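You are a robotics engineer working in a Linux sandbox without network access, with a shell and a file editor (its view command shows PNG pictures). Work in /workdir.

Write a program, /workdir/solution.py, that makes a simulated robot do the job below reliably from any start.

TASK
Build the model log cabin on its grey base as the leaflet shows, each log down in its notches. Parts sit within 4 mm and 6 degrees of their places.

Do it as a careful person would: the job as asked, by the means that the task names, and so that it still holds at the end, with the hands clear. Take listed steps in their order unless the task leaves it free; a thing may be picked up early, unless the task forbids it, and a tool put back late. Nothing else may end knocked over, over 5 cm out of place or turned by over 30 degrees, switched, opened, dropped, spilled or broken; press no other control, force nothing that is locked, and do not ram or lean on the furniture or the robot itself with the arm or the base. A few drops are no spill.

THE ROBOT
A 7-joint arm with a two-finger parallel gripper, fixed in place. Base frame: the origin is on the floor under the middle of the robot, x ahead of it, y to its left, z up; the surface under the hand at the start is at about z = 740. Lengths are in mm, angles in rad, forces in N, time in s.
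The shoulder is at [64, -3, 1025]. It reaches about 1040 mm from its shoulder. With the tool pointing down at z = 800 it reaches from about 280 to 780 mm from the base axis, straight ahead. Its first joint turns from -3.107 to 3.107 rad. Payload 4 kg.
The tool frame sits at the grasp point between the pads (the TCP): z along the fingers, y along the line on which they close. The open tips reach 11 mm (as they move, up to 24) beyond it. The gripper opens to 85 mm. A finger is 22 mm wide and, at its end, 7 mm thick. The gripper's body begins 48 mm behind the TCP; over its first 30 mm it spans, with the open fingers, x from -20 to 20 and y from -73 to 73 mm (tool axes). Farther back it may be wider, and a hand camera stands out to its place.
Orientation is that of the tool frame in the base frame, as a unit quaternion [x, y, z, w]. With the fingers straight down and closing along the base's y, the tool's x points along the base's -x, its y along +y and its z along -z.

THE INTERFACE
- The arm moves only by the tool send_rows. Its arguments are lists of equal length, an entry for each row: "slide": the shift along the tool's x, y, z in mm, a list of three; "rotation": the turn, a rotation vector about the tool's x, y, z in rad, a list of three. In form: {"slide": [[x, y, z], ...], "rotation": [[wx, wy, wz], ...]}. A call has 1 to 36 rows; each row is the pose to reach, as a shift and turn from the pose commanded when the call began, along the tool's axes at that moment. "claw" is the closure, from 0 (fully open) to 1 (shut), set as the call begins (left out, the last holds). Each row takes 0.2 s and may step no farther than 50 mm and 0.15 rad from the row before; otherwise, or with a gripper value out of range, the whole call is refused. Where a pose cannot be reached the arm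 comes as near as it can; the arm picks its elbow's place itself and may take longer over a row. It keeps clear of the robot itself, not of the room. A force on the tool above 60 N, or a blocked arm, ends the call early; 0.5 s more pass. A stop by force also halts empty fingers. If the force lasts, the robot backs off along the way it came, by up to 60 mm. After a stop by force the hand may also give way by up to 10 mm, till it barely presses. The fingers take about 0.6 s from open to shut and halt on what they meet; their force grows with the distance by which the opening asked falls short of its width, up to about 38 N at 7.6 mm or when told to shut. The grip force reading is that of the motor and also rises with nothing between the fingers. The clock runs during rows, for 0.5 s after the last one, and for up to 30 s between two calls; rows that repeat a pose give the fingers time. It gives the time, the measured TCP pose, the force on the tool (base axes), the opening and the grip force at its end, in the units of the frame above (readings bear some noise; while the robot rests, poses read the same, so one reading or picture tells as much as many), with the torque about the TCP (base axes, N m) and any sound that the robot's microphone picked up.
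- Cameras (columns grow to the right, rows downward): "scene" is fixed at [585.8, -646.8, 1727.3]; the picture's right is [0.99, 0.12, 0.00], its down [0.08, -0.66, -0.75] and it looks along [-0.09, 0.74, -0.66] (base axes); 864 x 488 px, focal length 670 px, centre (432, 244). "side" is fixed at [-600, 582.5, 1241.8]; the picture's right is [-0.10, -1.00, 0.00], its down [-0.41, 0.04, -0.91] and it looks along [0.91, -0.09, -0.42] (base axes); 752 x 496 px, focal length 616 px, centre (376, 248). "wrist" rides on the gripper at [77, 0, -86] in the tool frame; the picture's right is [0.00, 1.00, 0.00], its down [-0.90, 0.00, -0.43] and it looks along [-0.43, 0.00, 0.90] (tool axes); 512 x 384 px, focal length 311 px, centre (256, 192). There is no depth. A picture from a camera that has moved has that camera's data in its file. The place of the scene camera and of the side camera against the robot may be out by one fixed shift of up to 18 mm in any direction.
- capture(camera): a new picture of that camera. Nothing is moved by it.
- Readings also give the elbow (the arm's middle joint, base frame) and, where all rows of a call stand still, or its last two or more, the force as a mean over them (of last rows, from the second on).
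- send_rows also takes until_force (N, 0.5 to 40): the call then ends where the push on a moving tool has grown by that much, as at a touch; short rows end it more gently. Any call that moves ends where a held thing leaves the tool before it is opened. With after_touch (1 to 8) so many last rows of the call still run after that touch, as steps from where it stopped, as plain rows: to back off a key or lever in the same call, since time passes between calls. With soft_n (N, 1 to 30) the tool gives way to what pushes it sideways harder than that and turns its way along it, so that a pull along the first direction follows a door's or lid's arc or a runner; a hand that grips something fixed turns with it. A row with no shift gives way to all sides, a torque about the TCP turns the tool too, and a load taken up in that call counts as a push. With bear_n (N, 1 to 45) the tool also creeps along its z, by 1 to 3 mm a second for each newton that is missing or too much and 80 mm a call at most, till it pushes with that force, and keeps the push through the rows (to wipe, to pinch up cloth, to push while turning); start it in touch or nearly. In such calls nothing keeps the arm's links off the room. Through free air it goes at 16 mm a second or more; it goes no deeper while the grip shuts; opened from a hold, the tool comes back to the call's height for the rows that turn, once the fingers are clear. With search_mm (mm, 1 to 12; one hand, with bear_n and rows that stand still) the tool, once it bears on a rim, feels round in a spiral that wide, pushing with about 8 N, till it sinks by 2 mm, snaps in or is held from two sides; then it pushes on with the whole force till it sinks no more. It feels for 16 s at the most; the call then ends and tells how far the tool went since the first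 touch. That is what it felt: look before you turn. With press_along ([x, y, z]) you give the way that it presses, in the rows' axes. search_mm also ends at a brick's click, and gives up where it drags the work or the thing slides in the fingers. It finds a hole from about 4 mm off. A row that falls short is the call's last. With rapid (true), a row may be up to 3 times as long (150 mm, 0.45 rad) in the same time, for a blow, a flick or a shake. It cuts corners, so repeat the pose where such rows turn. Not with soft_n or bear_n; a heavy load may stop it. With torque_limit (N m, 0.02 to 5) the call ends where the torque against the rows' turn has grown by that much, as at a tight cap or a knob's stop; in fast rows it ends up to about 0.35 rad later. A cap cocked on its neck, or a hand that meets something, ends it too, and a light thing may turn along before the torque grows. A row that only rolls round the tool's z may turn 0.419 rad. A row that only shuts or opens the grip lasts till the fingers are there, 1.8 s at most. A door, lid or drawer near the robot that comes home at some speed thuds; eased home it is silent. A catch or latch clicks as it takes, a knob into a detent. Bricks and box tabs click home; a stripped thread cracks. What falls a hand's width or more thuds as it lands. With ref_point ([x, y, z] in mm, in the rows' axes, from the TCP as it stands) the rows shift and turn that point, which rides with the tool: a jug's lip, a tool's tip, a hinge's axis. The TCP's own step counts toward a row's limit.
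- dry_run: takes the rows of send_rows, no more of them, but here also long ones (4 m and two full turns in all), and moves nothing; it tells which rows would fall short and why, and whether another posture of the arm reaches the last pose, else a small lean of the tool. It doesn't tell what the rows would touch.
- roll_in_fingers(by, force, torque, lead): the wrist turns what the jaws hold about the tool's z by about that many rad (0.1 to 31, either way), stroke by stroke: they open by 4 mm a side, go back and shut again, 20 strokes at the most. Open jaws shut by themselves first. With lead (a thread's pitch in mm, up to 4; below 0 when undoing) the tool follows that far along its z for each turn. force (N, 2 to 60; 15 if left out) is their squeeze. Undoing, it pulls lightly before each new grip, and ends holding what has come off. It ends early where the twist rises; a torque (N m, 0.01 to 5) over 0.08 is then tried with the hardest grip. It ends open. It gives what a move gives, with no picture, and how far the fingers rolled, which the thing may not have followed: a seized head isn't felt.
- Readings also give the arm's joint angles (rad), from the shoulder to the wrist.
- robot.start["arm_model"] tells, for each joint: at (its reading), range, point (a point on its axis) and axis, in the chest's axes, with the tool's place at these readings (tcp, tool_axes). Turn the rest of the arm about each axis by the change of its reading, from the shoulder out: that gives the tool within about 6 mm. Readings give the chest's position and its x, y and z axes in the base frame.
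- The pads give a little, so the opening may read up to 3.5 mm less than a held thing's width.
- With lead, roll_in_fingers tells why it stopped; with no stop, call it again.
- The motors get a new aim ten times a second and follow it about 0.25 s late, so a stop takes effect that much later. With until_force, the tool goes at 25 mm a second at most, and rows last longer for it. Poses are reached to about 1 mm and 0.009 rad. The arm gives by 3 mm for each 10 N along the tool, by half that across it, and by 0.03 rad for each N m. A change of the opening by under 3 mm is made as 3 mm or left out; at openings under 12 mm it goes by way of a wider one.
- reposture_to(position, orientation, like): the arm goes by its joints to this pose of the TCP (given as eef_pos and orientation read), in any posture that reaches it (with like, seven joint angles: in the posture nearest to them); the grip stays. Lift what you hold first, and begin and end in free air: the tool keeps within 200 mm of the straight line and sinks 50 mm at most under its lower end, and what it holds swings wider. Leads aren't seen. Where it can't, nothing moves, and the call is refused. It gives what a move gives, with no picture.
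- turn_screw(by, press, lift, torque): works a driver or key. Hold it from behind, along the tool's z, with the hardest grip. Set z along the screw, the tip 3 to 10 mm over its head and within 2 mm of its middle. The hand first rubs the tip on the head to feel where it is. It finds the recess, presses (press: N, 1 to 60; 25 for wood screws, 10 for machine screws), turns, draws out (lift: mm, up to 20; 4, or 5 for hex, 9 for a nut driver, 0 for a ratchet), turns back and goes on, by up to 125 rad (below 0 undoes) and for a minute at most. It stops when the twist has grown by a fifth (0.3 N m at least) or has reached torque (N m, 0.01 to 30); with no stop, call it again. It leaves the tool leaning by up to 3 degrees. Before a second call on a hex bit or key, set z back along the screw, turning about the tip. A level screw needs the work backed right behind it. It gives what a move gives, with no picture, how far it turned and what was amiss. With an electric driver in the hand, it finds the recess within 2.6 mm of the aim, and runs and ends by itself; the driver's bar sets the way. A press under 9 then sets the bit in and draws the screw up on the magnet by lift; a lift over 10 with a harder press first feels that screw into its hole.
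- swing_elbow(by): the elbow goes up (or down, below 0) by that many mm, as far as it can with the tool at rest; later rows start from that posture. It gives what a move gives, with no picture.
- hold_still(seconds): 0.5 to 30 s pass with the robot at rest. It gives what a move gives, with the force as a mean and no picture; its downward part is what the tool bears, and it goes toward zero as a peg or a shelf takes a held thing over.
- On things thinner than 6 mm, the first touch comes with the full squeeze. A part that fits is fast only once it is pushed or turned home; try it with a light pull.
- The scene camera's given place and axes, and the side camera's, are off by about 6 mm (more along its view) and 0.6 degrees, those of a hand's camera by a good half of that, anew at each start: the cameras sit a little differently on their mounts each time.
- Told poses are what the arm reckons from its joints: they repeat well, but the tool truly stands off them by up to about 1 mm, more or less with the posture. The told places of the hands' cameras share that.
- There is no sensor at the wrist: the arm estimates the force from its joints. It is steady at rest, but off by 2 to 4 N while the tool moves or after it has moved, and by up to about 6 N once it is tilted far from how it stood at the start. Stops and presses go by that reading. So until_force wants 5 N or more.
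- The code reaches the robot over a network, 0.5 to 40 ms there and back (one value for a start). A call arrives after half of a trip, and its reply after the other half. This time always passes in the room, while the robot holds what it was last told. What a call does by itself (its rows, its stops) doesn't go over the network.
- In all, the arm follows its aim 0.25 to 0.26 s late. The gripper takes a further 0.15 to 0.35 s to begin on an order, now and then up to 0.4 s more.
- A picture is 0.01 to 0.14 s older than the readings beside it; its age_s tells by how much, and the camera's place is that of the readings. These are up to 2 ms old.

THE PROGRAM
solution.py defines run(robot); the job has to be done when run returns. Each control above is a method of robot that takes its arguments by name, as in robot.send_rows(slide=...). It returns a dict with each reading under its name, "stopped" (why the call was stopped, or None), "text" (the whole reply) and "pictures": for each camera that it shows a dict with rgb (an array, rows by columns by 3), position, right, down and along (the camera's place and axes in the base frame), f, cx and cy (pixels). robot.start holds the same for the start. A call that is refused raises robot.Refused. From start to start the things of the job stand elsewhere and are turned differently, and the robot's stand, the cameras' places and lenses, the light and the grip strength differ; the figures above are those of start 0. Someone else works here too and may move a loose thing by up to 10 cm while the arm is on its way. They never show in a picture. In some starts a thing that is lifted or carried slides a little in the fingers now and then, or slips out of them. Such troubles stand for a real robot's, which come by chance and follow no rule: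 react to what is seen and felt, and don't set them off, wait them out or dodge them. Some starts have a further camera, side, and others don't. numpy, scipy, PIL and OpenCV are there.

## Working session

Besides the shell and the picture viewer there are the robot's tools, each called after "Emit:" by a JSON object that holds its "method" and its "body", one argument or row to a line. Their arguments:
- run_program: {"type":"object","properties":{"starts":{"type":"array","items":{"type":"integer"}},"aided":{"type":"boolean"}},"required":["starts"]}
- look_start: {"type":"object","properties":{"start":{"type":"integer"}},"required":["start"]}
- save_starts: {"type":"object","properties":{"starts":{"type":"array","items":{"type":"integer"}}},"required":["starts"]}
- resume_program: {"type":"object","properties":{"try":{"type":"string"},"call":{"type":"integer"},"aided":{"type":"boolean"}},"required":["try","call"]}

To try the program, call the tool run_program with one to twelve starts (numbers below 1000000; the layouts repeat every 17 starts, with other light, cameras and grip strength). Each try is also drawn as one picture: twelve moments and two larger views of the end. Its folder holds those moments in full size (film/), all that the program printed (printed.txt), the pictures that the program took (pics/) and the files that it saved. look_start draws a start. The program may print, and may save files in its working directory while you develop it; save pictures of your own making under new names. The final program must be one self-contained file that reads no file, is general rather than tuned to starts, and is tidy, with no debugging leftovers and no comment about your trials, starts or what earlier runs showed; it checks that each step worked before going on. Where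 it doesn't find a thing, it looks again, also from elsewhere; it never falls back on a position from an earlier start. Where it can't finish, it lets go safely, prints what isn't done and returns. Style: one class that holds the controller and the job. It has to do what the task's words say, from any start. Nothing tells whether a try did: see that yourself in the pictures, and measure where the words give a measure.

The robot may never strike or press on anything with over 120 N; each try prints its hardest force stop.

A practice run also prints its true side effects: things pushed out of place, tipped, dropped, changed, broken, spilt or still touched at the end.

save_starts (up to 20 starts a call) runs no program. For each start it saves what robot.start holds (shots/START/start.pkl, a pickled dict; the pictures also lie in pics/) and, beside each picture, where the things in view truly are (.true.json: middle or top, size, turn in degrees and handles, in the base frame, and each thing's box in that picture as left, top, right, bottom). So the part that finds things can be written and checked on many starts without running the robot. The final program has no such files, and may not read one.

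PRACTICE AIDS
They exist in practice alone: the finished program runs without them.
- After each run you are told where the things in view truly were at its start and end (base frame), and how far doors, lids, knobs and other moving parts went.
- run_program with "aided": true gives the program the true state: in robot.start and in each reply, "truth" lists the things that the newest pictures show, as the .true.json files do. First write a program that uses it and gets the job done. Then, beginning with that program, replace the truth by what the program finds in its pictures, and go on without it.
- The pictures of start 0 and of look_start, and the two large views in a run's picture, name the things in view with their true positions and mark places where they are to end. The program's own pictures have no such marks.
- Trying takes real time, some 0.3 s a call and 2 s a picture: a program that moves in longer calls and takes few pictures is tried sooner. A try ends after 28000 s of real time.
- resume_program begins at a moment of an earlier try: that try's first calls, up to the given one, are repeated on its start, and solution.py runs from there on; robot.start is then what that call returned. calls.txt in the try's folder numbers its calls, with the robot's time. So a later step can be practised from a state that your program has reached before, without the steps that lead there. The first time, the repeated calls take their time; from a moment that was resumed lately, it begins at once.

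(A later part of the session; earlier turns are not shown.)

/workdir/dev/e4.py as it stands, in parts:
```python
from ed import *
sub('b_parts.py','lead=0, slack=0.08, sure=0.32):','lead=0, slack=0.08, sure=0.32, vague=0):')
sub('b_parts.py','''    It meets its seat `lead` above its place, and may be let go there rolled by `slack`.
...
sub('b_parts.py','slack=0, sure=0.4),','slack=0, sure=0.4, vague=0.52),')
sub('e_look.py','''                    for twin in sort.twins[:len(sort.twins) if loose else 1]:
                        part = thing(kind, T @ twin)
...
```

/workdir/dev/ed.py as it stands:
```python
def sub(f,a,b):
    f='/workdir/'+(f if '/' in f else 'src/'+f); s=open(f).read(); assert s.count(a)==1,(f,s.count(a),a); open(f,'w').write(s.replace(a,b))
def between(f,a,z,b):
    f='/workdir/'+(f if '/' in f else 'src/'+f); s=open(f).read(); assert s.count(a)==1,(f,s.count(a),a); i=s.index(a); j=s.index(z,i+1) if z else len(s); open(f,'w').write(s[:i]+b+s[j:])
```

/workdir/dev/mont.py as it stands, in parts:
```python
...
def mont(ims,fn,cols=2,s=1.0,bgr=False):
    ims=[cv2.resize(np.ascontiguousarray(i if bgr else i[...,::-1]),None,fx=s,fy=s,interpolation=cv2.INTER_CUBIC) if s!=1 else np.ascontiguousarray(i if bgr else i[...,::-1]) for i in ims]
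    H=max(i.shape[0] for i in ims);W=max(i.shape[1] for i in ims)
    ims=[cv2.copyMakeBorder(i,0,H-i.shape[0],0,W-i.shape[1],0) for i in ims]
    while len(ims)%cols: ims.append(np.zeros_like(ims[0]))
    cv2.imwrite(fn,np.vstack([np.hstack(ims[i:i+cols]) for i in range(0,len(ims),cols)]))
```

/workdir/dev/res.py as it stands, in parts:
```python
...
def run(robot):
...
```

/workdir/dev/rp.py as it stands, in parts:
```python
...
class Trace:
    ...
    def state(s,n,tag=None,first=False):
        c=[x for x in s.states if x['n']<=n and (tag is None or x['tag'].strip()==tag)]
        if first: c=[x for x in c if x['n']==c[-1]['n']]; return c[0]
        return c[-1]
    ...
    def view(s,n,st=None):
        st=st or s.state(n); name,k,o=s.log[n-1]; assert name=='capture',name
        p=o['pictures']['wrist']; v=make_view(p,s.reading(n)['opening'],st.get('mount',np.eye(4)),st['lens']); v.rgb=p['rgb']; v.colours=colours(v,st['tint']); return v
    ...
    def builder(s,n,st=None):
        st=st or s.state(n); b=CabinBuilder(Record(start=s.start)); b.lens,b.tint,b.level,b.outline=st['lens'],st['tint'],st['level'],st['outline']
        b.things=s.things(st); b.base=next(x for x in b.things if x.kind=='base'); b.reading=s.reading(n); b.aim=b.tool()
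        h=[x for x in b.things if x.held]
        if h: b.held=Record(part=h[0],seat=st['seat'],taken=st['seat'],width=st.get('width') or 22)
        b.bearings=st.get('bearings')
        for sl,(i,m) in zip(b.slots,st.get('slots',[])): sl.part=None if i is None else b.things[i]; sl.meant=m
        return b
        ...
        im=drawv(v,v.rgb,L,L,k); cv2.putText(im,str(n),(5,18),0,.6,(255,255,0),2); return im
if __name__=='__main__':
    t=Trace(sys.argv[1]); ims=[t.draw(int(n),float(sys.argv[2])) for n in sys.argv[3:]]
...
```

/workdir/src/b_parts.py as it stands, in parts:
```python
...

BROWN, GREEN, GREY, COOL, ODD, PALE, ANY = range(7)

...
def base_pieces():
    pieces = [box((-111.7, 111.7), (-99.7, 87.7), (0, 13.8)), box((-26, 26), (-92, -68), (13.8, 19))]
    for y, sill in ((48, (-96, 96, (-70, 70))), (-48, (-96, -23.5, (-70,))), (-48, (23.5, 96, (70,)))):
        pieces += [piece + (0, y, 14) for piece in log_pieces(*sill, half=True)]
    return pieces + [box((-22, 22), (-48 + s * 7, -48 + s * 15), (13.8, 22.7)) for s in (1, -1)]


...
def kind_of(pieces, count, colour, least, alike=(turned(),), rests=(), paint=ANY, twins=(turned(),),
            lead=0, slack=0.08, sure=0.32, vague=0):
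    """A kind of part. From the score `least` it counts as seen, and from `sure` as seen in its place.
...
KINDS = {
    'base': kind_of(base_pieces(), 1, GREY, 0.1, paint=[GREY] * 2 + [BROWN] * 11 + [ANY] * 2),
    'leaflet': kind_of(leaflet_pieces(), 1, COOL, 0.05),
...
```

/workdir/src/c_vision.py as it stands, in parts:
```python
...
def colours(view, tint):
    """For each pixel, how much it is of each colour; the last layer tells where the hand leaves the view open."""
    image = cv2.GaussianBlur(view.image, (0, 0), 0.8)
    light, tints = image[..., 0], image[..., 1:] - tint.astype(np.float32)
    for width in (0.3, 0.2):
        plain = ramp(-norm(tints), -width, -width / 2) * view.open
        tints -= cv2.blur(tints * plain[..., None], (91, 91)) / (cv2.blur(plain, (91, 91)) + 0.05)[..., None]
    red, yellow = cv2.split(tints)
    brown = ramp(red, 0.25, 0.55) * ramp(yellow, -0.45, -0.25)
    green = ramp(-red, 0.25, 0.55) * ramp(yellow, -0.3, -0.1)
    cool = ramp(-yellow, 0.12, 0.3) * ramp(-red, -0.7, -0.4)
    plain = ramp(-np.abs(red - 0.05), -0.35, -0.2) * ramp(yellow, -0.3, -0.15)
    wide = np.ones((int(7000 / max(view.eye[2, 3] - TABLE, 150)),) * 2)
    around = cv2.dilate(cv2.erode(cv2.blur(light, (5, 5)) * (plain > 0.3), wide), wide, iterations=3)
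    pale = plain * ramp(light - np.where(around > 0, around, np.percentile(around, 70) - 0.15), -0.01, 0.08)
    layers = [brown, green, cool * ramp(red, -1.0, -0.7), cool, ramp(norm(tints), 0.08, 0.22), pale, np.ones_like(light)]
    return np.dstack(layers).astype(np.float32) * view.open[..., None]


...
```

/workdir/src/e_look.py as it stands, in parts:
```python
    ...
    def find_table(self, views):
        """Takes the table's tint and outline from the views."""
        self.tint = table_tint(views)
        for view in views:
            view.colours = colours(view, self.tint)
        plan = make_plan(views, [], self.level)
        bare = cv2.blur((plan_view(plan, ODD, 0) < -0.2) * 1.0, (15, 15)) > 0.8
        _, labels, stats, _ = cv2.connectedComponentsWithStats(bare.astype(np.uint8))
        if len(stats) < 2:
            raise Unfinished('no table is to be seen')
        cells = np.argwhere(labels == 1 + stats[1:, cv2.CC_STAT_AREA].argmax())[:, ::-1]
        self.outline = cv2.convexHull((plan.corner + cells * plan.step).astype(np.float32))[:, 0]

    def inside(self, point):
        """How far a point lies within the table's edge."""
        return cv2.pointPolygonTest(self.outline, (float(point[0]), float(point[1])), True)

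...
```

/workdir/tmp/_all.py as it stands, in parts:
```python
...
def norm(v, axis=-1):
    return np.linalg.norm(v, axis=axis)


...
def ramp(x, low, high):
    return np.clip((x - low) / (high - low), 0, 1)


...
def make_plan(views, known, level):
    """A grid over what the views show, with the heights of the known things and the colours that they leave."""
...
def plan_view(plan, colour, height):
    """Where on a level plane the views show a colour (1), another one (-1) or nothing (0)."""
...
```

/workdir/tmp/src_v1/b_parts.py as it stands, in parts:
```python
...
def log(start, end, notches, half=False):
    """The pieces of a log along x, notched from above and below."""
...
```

```bash
cd /workdir && head -75 runs/022_start10/log.txt | cut -c1-140
```

```text
0 0s start
3 1s    send stopped in row 4: the arm was blocked (arm ne err [-100.41   60.45  -47.3    10.84  -15.36  -71.63] F [0.1, -0.8, -0.7] open 85
34 23s tried base 0.16 0.15 0.1 0.1 0.07 0.06 0.05 0.04
34 23s found base 0.16 [ 60.73 101.34 740.1 ] [ 0. -0.  1.]
34 32s tried leaflet 0.13 0.02 0.02 0.02 0.02 0.01 0.01 0.01
34 32s found leaflet 0.13 [571.58 526.11 740.06] [ 0. -0.  1.]
34 38s tried roof 0.18 0.06 0.04 0.03 0.02 0.02 0.02 0.01
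34 42s tried leaflet 0.13 0.02 0.02 0.02 0.02 0.01 0.01 0.01
34 42s found leaflet 0.13 [571.67 526.08 740.06] [-0. -0.  1.]
34 45s tried roof 0.17 0.06 0.04 0.03 0.03 0.02 0.02 0.01
34 52s tried gable 0.28 0.2 0.18 0.12
34 52s found gable 0.28 [627.6  364.1  751.16] [-0.  0.  1.]
34 59s tried long log 0.34 0.32 0.27 0.27 0.21 0.16 0.15 0.15
34 59s found long log 0.34 [393.95 107.21 751.23] [ 0. -0.  1.]
34 59s found long log 0.32 [469.23 132.35 751.15] [0. 0. 1.]
34 59s found long log 0.27 [544.5  216.13 751.1 ] [-0. -0.  1.]
34 59s found long log 0.27 [477.53 203.99 751.21] [ 0. -0.  1.]
34 66s tried cross log 0.3 0.26 0.24 0.23 0.23 0.21 0.15 0.15
34 66s found cross log 0.3 [171.66 431.25 751.17] [-0. -0.  1.]
34 66s found cross log 0.26 [-39.54 666.89 750.84] [ 0. -0.  1.]
34 73s tried short log 0.33 0.3 0.3 0.27 0.26 0.25 0.23 0.21
34 73s found short log 0.33 [552.14 -23.34 751.08] [-0. -0.  1.]
34 73s found short log 0.3 [721.14  29.67 751.13] [0. 0. 1.]
34 74s found short log 0.26 [795.54 225.86 751.13] [ 0. -0.  1.]
34 74s found short log 0.25 [621.72  69.65 750.99] [-0. -0.  1.]
34 85s tried beam 0.15 0.08 0.07 0.05 0.02 0.01 0.01 0.01
34 85s found beam 0.15 [228.2  293.43 746.01] [0. 0. 1.]
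34 95s tried door 0.24 0.24 0.17 0.09 0.09 0.07 0.05 0.05
34 95s found door 0.24 [344.93 244.62 766.99] [0. 0. 1.]
34 102s tried chimney 0.26 0.26 0.22 0.22 0.15 0.15 0.15 0.14
34 102s found chimney 0.26 [ 34.5 447.4 760. ] [0. 0. 1.]
89 132s SEARCH 27 ['roof', 'gable', 'cross log']
89 132s  confirm gable True [628.39 362.22 751.17] [-2.03 -0.12  0.01 -0.02  0.01  0.43] 0.22
89 134s  confirm cross log True [173.51 429.52 751.56] [ 0.06 -2.53  0.39 -0.01  0.   -0.02] 0.26
89 134s  confirm cross log True [-40.09 668.43 750.92] [ 1.14  1.18  0.08 -0.   -0.01 -0.04] 0.25
89 134s  confirm short log True [717.89  31.39 751.16] [ 0.79 -3.59  0.02 -0.   -0.    0.19] 0.21
89 135s  confirm short log True [621.27  69.52 751.19] [ 0.36 -0.29  0.2   0.01  0.    3.51] 0.24
89 135s  confirm door True [345.89 243.08 766.99] [-1.78  0.35 -0.01  0.02  0.01  0.89] 0.16
89 135s  confirm chimney True [ 34.41 445.81 760.03] [-1.04  1.2   0.03  0.   -0.   -4.09] 0.13
89 158s tried roof 0.42 0.41 0.41 0.14 0.14 0.14 0.13 0.13
89 158s found roof 0.42 [252.22 739.32 747.97] [ 0.01 -0.    1.  ]
89 201s tried gable 0.38 0.38
89 201s found gable 0.38 [595.86 267.06 759.59] [0.01 0.01 1.  ]
89 231s tried cross log 0.56 0.55 0.55 0.5 0.5 0.5 0.49 0.48
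89 231s found cross log 0.56 [ 41.95 566.65 759.18] [-0.01 -0.01  1.  ]
89 232s found cross log 0.5 [202.68 553.01 760.53] [-0.01  0.01  1.  ]
89 233s found cross log 0.5 [112.86 462.03 759.82] [0. 0. 1.]
89 233s found cross log 0.36 [363.01 493.07 761.72] [ 0.   -0.06  1.  ]
89 233s searched []
89 234s grip door True 1.1 0.0 22
92 242s  confirm long log True [396.23 109.58 751.37] [ 0.01 -3.52  0.03 -0.   -0.01 -0.99] 0.18
92 242s  confirm long log True [550.23 221.94 751.64] [ 0.12 -7.67  0.45 -0.01 -0.    0.25] 0.39
92 242s  confirm long log True [482.36 208.64 751.4 ] [-0.7  -6.41  0.24 -0.   -0.02  0.12] 0.34
92 242s  confirm door True [350.34 247.23 767.01] [-0.13 -6.08  0.02 -0.01 -0.   -0.21] 0.15
93 242s grip door True 1.1 0.0 22
95 244s  confirm long log True [473.61 134.47 751.45] [-0.16 -4.37  0.07  0.01 -0.02 -0.81] 0.18
99 247s    send None err [ 0.47 -0.34 -0.15  0.12  0.12  0.12] F [0.4, -1.3, -0.2] open 12.1
101 248s  held 0.15 [ 5.66  0.58  7.42  0.01 -3.42  0.12]
105 250s FORGET door [347.68 251.07 775.06]
113 255s SEARCH 4 ['door']
113 255s  confirm long log True [395.96 104.69 751.61] [-3.76  2.5   0.17  0.01  0.03  0.9 ] 0.29
113 256s  confirm long log True [471.67 131.08 751.58] [-1.21  3.71  0.13  0.01  0.01  0.84] 0.33
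113 256s  confirm long log True [547.86 215.89 751.74] [-2.14  6.64 -0.13  0.01  0.03  0.21] 0.44
113 256s  confirm long log True [479.53 204.37 751.43] [-0.21  6.24 -0.24 -0.02  0.02 -0.62] 0.33
113 256s  confirm cross log True [168.91 433.42 752.13] [-0.44  6.01  0.58  0.    0.04 -1.59] 0.29
113 256s  confirm short log False [621.27  69.52 751.19] [-0.  0.  0. -0. -0. -0.] 0.13
113 256s FORGET short log [621.27  69.52 751.19]
113 256s  confirm cross log True [114.39 458.02 759.38] [-1.5  -4.02 -0.42  0.03 -0.   -0.02] 0.41
113 256s  confirm cross log True [360.12 495.83 761.86] [ 0.02  3.98  0.37  0.    0.02 -0.6 ] 0.17
113 264s tried short log 0.43 0.43 0.43 0.43 0.42 0.42 0.42 0.42
113 265s found short log 0.43 [375.66 370.83 755.17] [ 0.   -0.07  1.  ]
113 277s tried door 0.32 0.32 0.32 0.32 0.32 0.32 0.31 0.31
113 277s found door 0.32 [348.29 245.96 767.76] [-0.02 -0.02  1.  ]
113 277s searched []
113 277s grip door True 1.1 0.0 22
```

View /workdir/runs/022_start10/film.png

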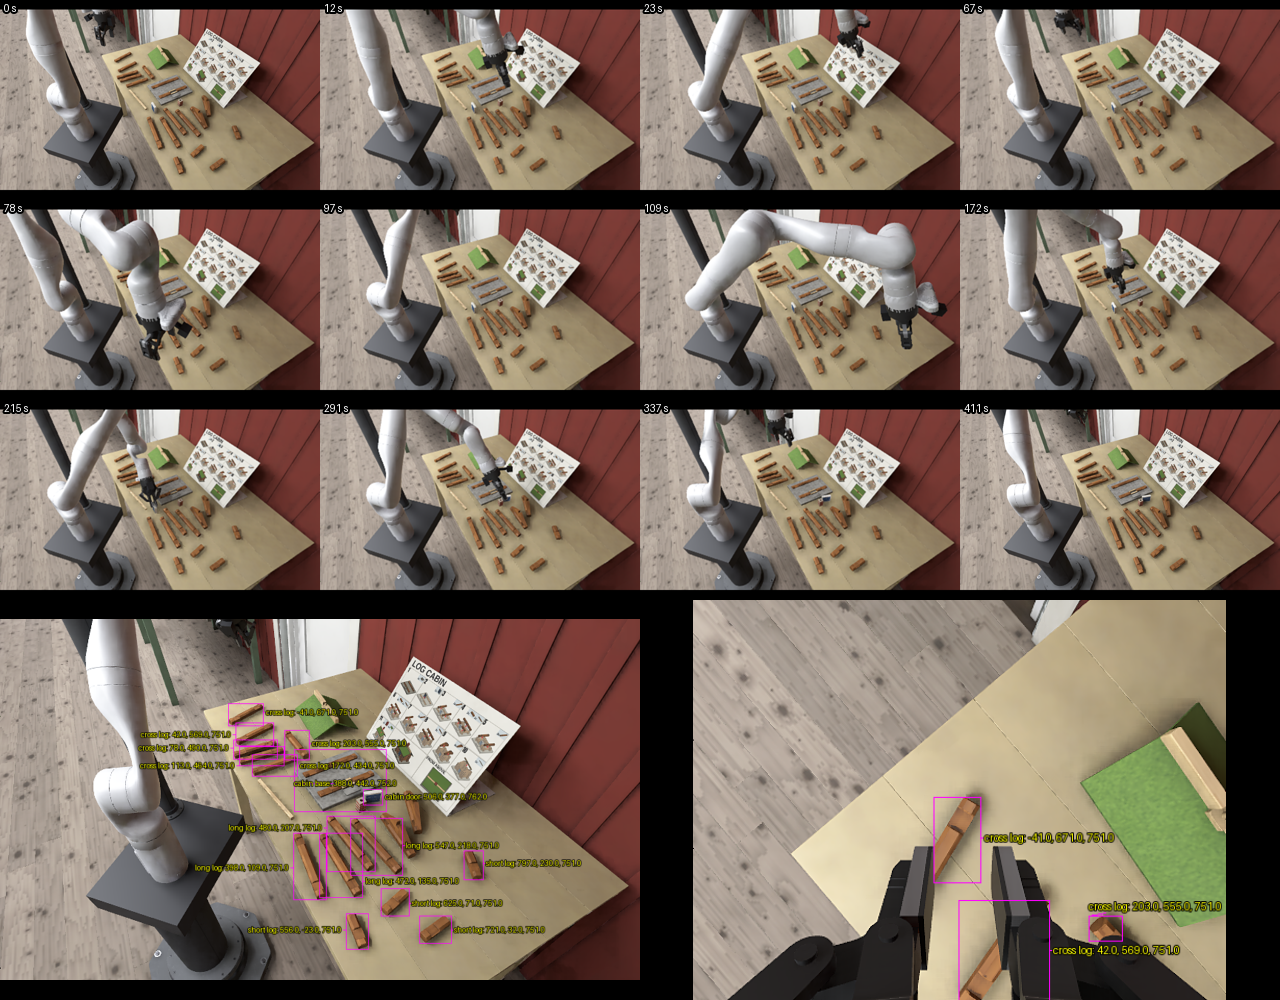

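```bash
cd /workdir/dev && cat > t48.py <<'E'
from rp import *
t=Trace(sys.argv[1])
print(t.start['eef_pos'],t.start['joint angles'],t.start['elbow'],t.start['orientation'])
for i in range(int(sys.argv[2]),int(sys.argv[3])):
    n,k,o=t.log[i]
    if n!='capture': print(i+1,n,len(k.get('slide',[])),np.array(o['eef_pos']),np.array(o['joint angles']),np.array(o['elbow']),o['stopped'],[l[:200] for l in o['text'].splitlines() if 'short' in l or 'reach' in l])
E
python t48.py 022_start10 0 12; python t48.py 022_start10 178 186;python t48.py 009_start10 0 7; python - <<'E'
from rp import *
t=Trace('022_start10')
n,k,o=t.log[2]; print(np.c_[k['slide'],k['rotation']][:6]); st=t.state(34); print(st['outline'].round().tolist(),st['tint'],st['bearings'])
mont([t.log[i][2]['pictures']['wrist']['rgb'] for i in range(1,34) if t.log[i][0]=='capture'],4,'/workdir/tmp/o.png') if 0 else None
ims=[cv2.resize(t.log[i][2]['pictures']['wrist']['rgb'],None,fx=.55,fy=.55) for i in range(1,34) if t.log[i][0]=='capture']
while len(ims)%4: ims.append(ims[0]*0)
cv2.imwrite('/workdir/tmp/o.png',np.vstack([np.hstack(ims[i:i+4]) for i in range(0,len(ims),4)])[...,::-1])
E
```

```text
[69.8, 369.7, 1072.7] [1.534, 0.147, -0.007, 1.614, 0.002, 1.382, 1.599] [68.0, 61.0, 1441.0] [0.001, 1.0, 0.0, 0.0]
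2 send_rows 2 [  69.7  369.8 1072.7] [ 1.53  0.14 -0.01  1.61  0.    1.38  1.6 ] [  68.   61. 1441.] None []
3 send_rows 16 [  62.5  383.3 1071.6] [ 1.55  0.15 -0.01  1.61  0.    1.34  1.42] [  67.    63.  1440.8] stopped in row 4: the arm was blocked (arm near the robot's body); the commanded pose is now the measured one []
5 send_rows 16 [ 111.5  486.3 1060. ] [ 1.63  0.2   0.21  1.66 -0.07  0.95  0.06] [  61.1   83.1 1437.1] None []
7 send_rows 5 [ 235.2  457.7 1062.7] [ 1.44  0.19  0.29  1.65 -0.08  0.96  0.07] [  76.2   82.  1436.8] None []
9 send_rows 5 [ 346.   397.8 1061.7] [ 1.29  0.2   0.43  1.66 -0.13  0.96  0.13] [  89.    81.  1437.1] None []
11 send_rows 5 [ 437.8  312.3 1062.5] [ 1.11  0.2   0.52  1.66 -0.16  0.96  0.14] [ 105.1   76.1 1436. ] None []
[69.8, 369.7, 1072.7] [1.534, 0.147, -0.007, 1.614, 0.002, 1.382, 1.599] [68.0, 61.0, 1441.0] [0.001, 1.0, 0.0, 0.0]
179 send_rows 12 [ 242.9  424.2 1059.7] [ 1.91  1.15  2.26  1.64  1.88 -2.05 -2.05] [ -53.   369.  1193.1] None ["out of reach, approached as far as the arm can: row 1 (row 1: the arm would meet the robot's body; short by 29.0 mm and 0.07 rad)"]
181 send_rows 9 [ 241.3  426.  1059.6] [ 1.91  1.15  2.26  1.64  1.88 -2.05 -2.05] [ -54.  369. 1193.] None ["out of reach, approached as far as the arm can: row 1 (row 1: the arm would meet the robot's body; short by 27.0 mm and 0.052 rad)"]
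183 send_rows 5 [ 241.4  425.9 1059.6] [ 1.91  1.15  2.25  1.64  1.88 -2.05 -2.05] [ -54.  369. 1193.] stopped in row 1: the arm was blocked (arm near the robot's body); the commanded pose is now the measured one ["out of reach, approached as far as the arm can: row 1 (row 1: the arm would meet the robot's body; short by 32.0 mm and 0.07 rad)"]
185 send_rows 4 [ 325.7  501.2 1058.7] [ 1.86  1.03  1.97  1.55  1.78 -1.66 -2.24] [ -32.1  352.  1237.1] None []
[69.8, 369.7, 1072.7] [1.534, 0.147, -0.007, 1.614, 0.002, 1.382, 1.599] [68.0, 61.0, 1441.0] [0.001, 1.0, 0.0, 0.0]
2 send_rows 1 [  69.7  369.8 1072.7] [ 1.53  0.14 -0.01  1.61  0.    1.38  1.6 ] [  68.   61. 1441.] None []
3 send_rows 17 [  -8.8  451.8 1059.2] [ 1.68  0.07 -0.04  1.84 -0.    0.79  0.01] [  62.    29.  1444.8] None []
5 send_rows 5 [ 108.7  454.1 1059.1] [ 1.51  0.07  0.07  1.85 -0.02  0.79  0.03] [  67.1   28.1 1445.1] None []
7 send_rows 5 [ 222.9  427.  1059.6] [ 1.36  0.06  0.16  1.85 -0.02  0.78  0.03] [  71.2   25.  1444.8] None []
[[ 4.3   8.02  0.78 -0.02  0.    0.09]
 [ 8.8  15.99  1.56 -0.05  0.    0.19]
 [13.48 23.91  2.34 -0.07  0.01  0.28]
 [18.35 31.76  3.11 -0.09  0.02  0.38]
 [23.4  39.56  3.89 -0.11  0.03  0.47]
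 [28.65 47.29  4.67 -0.13  0.05  0.57]]
[[1095.0, -157.0], [1071.0, 263.0], [1039.0, 369.0], [981.0, 451.0], [505.0, 941.0], [503.0, 943.0], [499.0, 945.0], [359.0, 1001.0], [249.0, 1027.0], [235.0, 1027.0], [-177.0, 1015.0], [-423.0, 923.0], [-427.0, 921.0], [-431.0, 917.0], [-431.0, 905.0], [-377.0, 563.0], [-371.0, 527.0], [-369.0, 523.0], [-263.0, 369.0], [367.0, -383.0], [1003.0, -423.0], [1011.0, -423.0], [1015.0, -421.0], [1017.0, -419.0], [1095.0, -167.0]] [0.22 0.31] [-0.08  1.72]
```

View /workdir/tmp/o.png

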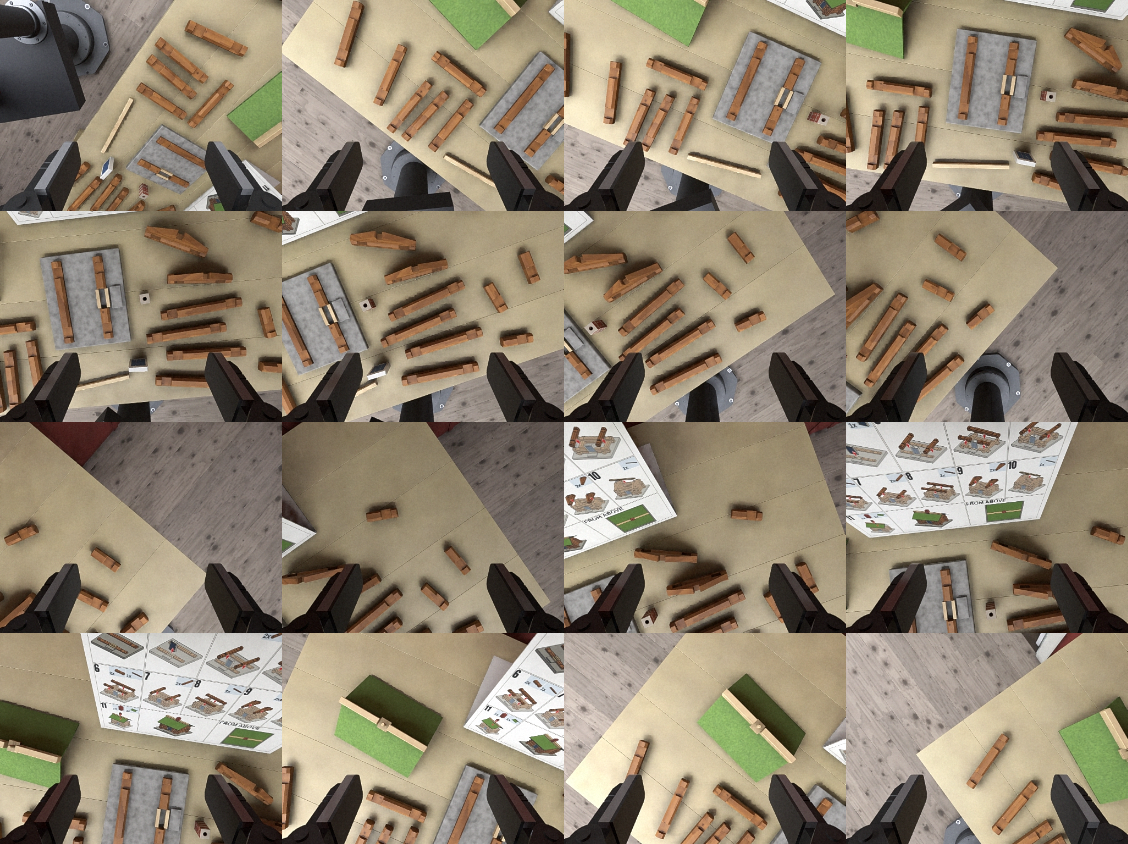

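```bash
cd /workdir/dev && grep -h -m1 'tried base' ../runs/0{09,10,12,15,17,18,19,22}*/log.txt | cut -d' ' -f5-10 | tr '\n' '|'; cat > t49.py <<'E'
from rp import *
from multiprocessing import Pool
def one(run):
    t=Trace(run); st=[s for s in t.states if s['tag']=='found' and s['n']<70][-1]; n=st['n']
    views=[t.view(i,st) for i in range(2,n+1) if t.log[i-1][0]=='capture' and 'wrist' in t.log[i-1][2]['pictures']]
    plan=make_plan(views,[],740)
    for v,l in zip(views,plan.colours):
        d=cv2.GaussianBlur(v.image,(0,0),2)[...,1:]-st['tint']
        l[...,0]=ramp(d[...,1],-.3,0.1)*v.open; l[...,1]=ramp(d[...,0],-.3,.3)*v.open
    y=(plan_view(plan,0,0)+1)*127; r=(plan_view(plan,1,0)+1)*127
    im=np.dstack([y,y,y]).clip(0,255).astype(np.uint8).copy()
    cv2.polylines(im,[((st['outline']-plan.corner)/2).astype(np.int32)],True,(0,0,255),3)
    im=cv2.resize(im[::-1],(230,230),interpolation=cv2.INTER_AREA); cv2.putText(im,run[:3]+'/'+run[9:]+f" {st['tint'][1]:.2f}",(2,14),0,.5,(0,255,255),1)
    return im
if __name__=='__main__':
    ims=Pool(2).map(one,sys.argv[1:])
    while len(ims)%6: ims.append(ims[0]*0)
    cv2.imwrite('/workdir/tmp/o.png',np.vstack([np.hstack(ims[i:i+6]) for i in range(0,len(ims),6)]))
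E
python t49.py 012_start0 022_start1 008_start2 008_start3 009_start4 022_start5 007_start6 010_start7 012_start8 012_start9 022_start10 012_start11 012_start12 022_start13 015_start25 015_start31 015_start32 015_start33 017_start18 017_start20 017_start21 017_start22 017_start27 018_start19 019_start23 019_start24 019_start28 019_start30
```

```text
0.18 0.11 0.04 0.03 0.02 0.01|0.22 0.1 0.04 0.03 0.02 0.02|0.24 0.08 0.04 0.03 0.03 0.02|0.21 0.07 0.04 0.04 0.04 0.02|0.3 0.1 0.07 0.07 0.03 0.03|0.32 0.1 0.06 0.05 0.03 0.02|0.15 0.1 0.04 0.04 0.02 0.02|0.31 0.15 0.05 0.04 0.03 0.03|0.16 0.08 0.03 0.03 0.03 0.03|0.3 0.1 0.06 0.06 0.03 0.03|0.16 0.08 0.03 0.03 0.03 0.03|0.15 0.06 0.05 0.05 0.03 0.02|0.22 0.1 0.04 0.03 0.03 0.02|0.11 0.07 0.03 0.03 0.03 0.03|0.29 0.08 0.05 0.04 0.03 0.02|0.15 0.09 0.04 0.03 0.03 0.02|0.21 0.13 0.03 0.03 0.02 0.02|0.24 0.08 0.04 0.03 0.02 0.02|0.29 0.11 0.04 0.04 0.03 0.03|0.16 0.1 0.03 0.03 0.02 0.02|0.21 0.09 0.03 0.03 0.02 0.02|0.24 0.08 0.04 0.03 0.02 0.02|0.14 0.07 0.02 0.02 0.02 0.02|0.16 0.15 0.1 0.1 0.07 0.06|0.13 0.08 0.02 0.02 0.02 0.01|0.19 0.07 0.04 0.02 0.02 0.02|multiprocessing.pool.RemoteTraceback: 
"""
Traceback (most recent call last):
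  File "/workdir/dev/t49.py", line 4, in one
    t=Trace(run); st=[s for s in t.states if s['tag']=='found' and s['n']<70][-1]; n=st['n']
                     ~~~~~~~~~~~~~~~~~~~~~~~~~~~~~~~~~~~~~~~~~~~~~~~~~~~~~~~~^^^^
IndexError: list index out of range
"""

The above exception was the direct cause of the following exception:

Traceback (most recent call last):
  File "/workdir/dev/t49.py", line 16, in <module>
    ims=Pool(2).map(one,sys.argv[1:])
IndexError: list index out of range
```

View /workdir/tmp/o.png

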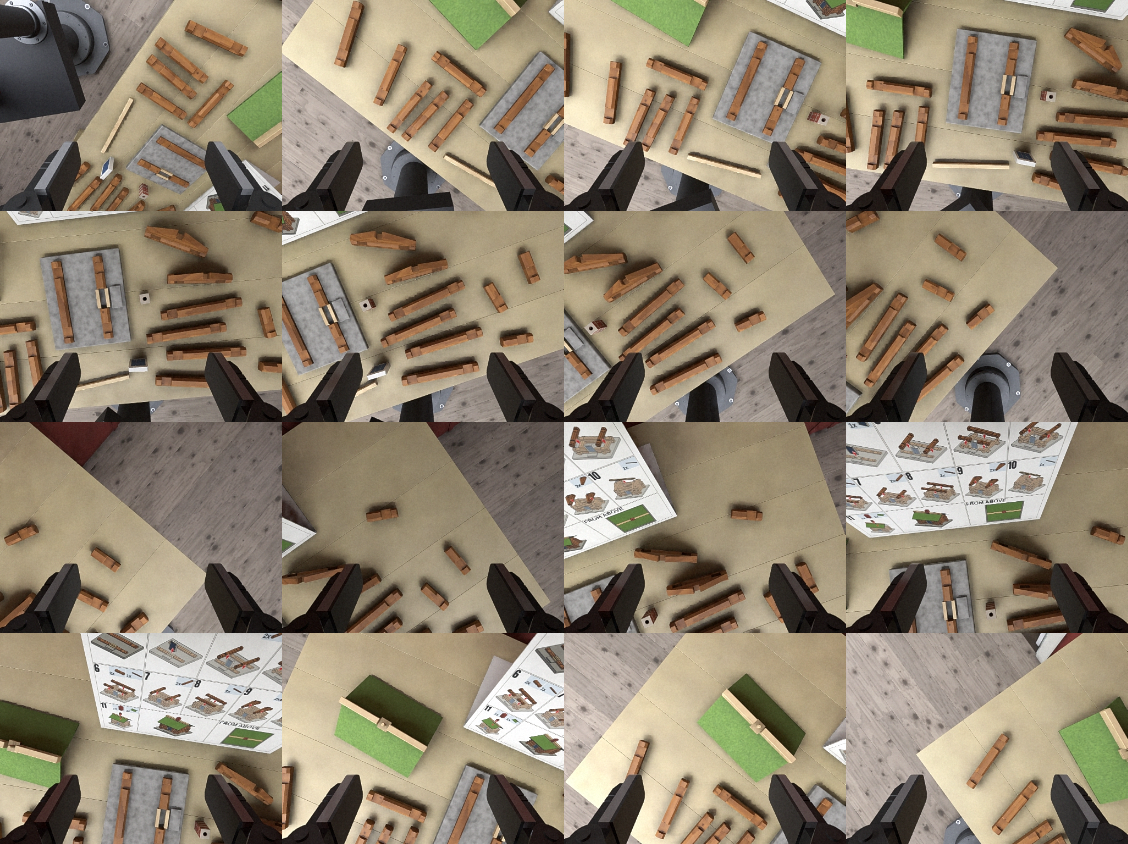

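```bash
cd /workdir/dev && sed -i "s/st=\[s for s in t.states if s\['tag'\]=='found' and s\['n'\]<70\]\[-1\]/st=[s for s in t.states if s['tag'] in('found','grip') and s['n']<70][-1]/" t49.py && sed -i "s/n=st\['n'\]$/n=min(st['n'],34)/" t49.py && python t49.py 012_start0 022_start1 008_start2 008_start3 009_start4 022_start5 007_start6 010_start7 012_start8 012_start9 022_start10 012_start11 012_start12 022_start13 015_start25 015_start31 015_start32 015_start33 017_start18 017_start20 017_start21 017_start22 017_start27 018_start19 019_start23 019_start24 019_start28 019_start30 2>&1 | tail -5
```

```text
(no output)
```

View /workdir/tmp/o.png

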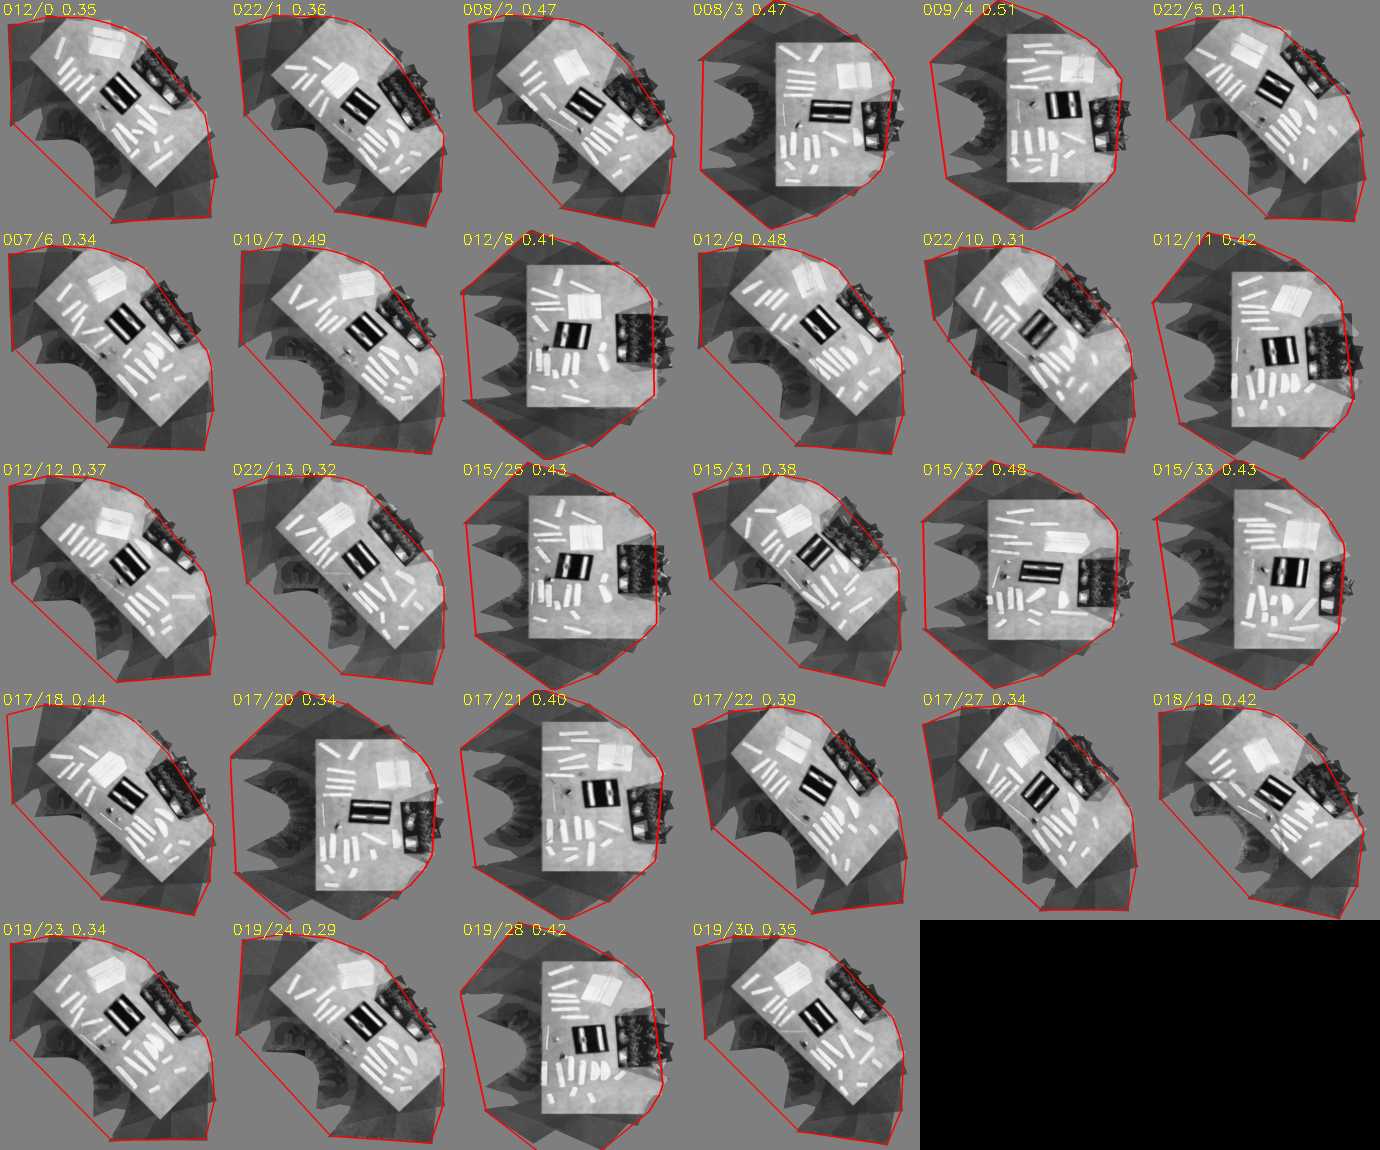

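```bash
cd /workdir/dev && python - <<'E'
from ed import *
sub('b_parts.py','BROWN, GREEN, GREY, COOL, ODD, PALE, ANY = range(7)','BROWN, GREEN, GREY, COOL, ODD, PALE, WARM, ANY = range(8)')
sub('c_vision.py','''    for width in (0.3, 0.2):
        plain =''','''    warm = ramp(tints[..., 1], -0.14, -0.06)
    for width in (0.3, 0.2):
        plain =''')
sub('c_vision.py','''    layers = [brown, green, cool * ramp(red, -1.0, -0.7), cool, ramp(norm(tints), 0.08, 0.22), pale, np.ones_like(light)]
''','''    grey, odd = cool * ramp(red, -1.0, -0.7), ramp(norm(tints), 0.08, 0.22)
    layers = [brown, green, grey, cool, odd, pale, warm, np.ones_like(light)]
''')
sub('e_look.py','(plan_view(plan, ODD, 0) < -0.2) * 1.0, (15, 15)) > 0.8','(plan_view(plan, WARM, 0) > 0.2) * 1.0, (15, 15)) > 0.6')
sub('b_parts.py',"kind_of(base_pieces(), 1, GREY, 0.1,","kind_of(base_pieces(), 1, GREY, 0.06,")
sub('dev/t49.py',"    plan=make_plan(views,[],740)\n","    b=t.builder(n,st); b.find_table(views); st['outline']=b.outline; plan=make_plan(views,[],740)\n")
sub('dev/t49.py',"    return im\n","    print(run,round(min(b.inside(x.T[:3,3]) for x in b.things if x.kind!='leaflet')),end='; ',flush=True)\n    return im\n")
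E
grep -h -m1 'tried leaflet' ../runs/0{09,10,12,15,17,18,19,22}*/log.txt | cut -d' ' -f5-6 | tr '\n' '|'; python t49.py 012_start0 022_start1 008_start2 008_start3 009_start4 022_start5 007_start6 010_start7 012_start8 012_start9 022_start10 012_start11 012_start12 022_start13 015_start25 015_start31 015_start32 015_start33 017_start18 017_start20 017_start21 017_start22 017_start27 018_start19 019_start23 019_start24 019_start28 019_start30 2>&1 | tail -5
```

```text
0.11 0.02|0.13 0.02|0.15 0.02|0.12 0.02|0.13 0.01|0.23 0.07|0.14 0.04|0.22 0.21|0.11 0.02|0.2 0.19|0.18 0.07|0.16 0.02|0.14 0.02|0.09 0.02|0.19 0.1|0.18 0.07|0.14 0.02|0.15 0.02|0.09 0.09|0.08 0.06|0.14 0.02|0.16 0.02|0.12 0.02|0.13 0.02|0.1 0.02|0.11 0.1|012_start0 53; 009_start4 36; 022_start5 41; 022_start1 47; 007_start6 27; 008_start2 16; 010_start7 58; 008_start3 34; 012_start8 12; 012_start12 54; 012_start9 15; 022_start13 28; 022_start10 -197; 015_start25 12; 012_start11 16; 015_start31 36; 015_start32 17; 017_start21 36; 015_start33 53; 017_start22 42; 017_start18 46; 017_start27 45; 017_start20 34; 018_start19 17; 019_start23 28; 019_start24 57; 019_start28 15; 019_start30 27; 
```

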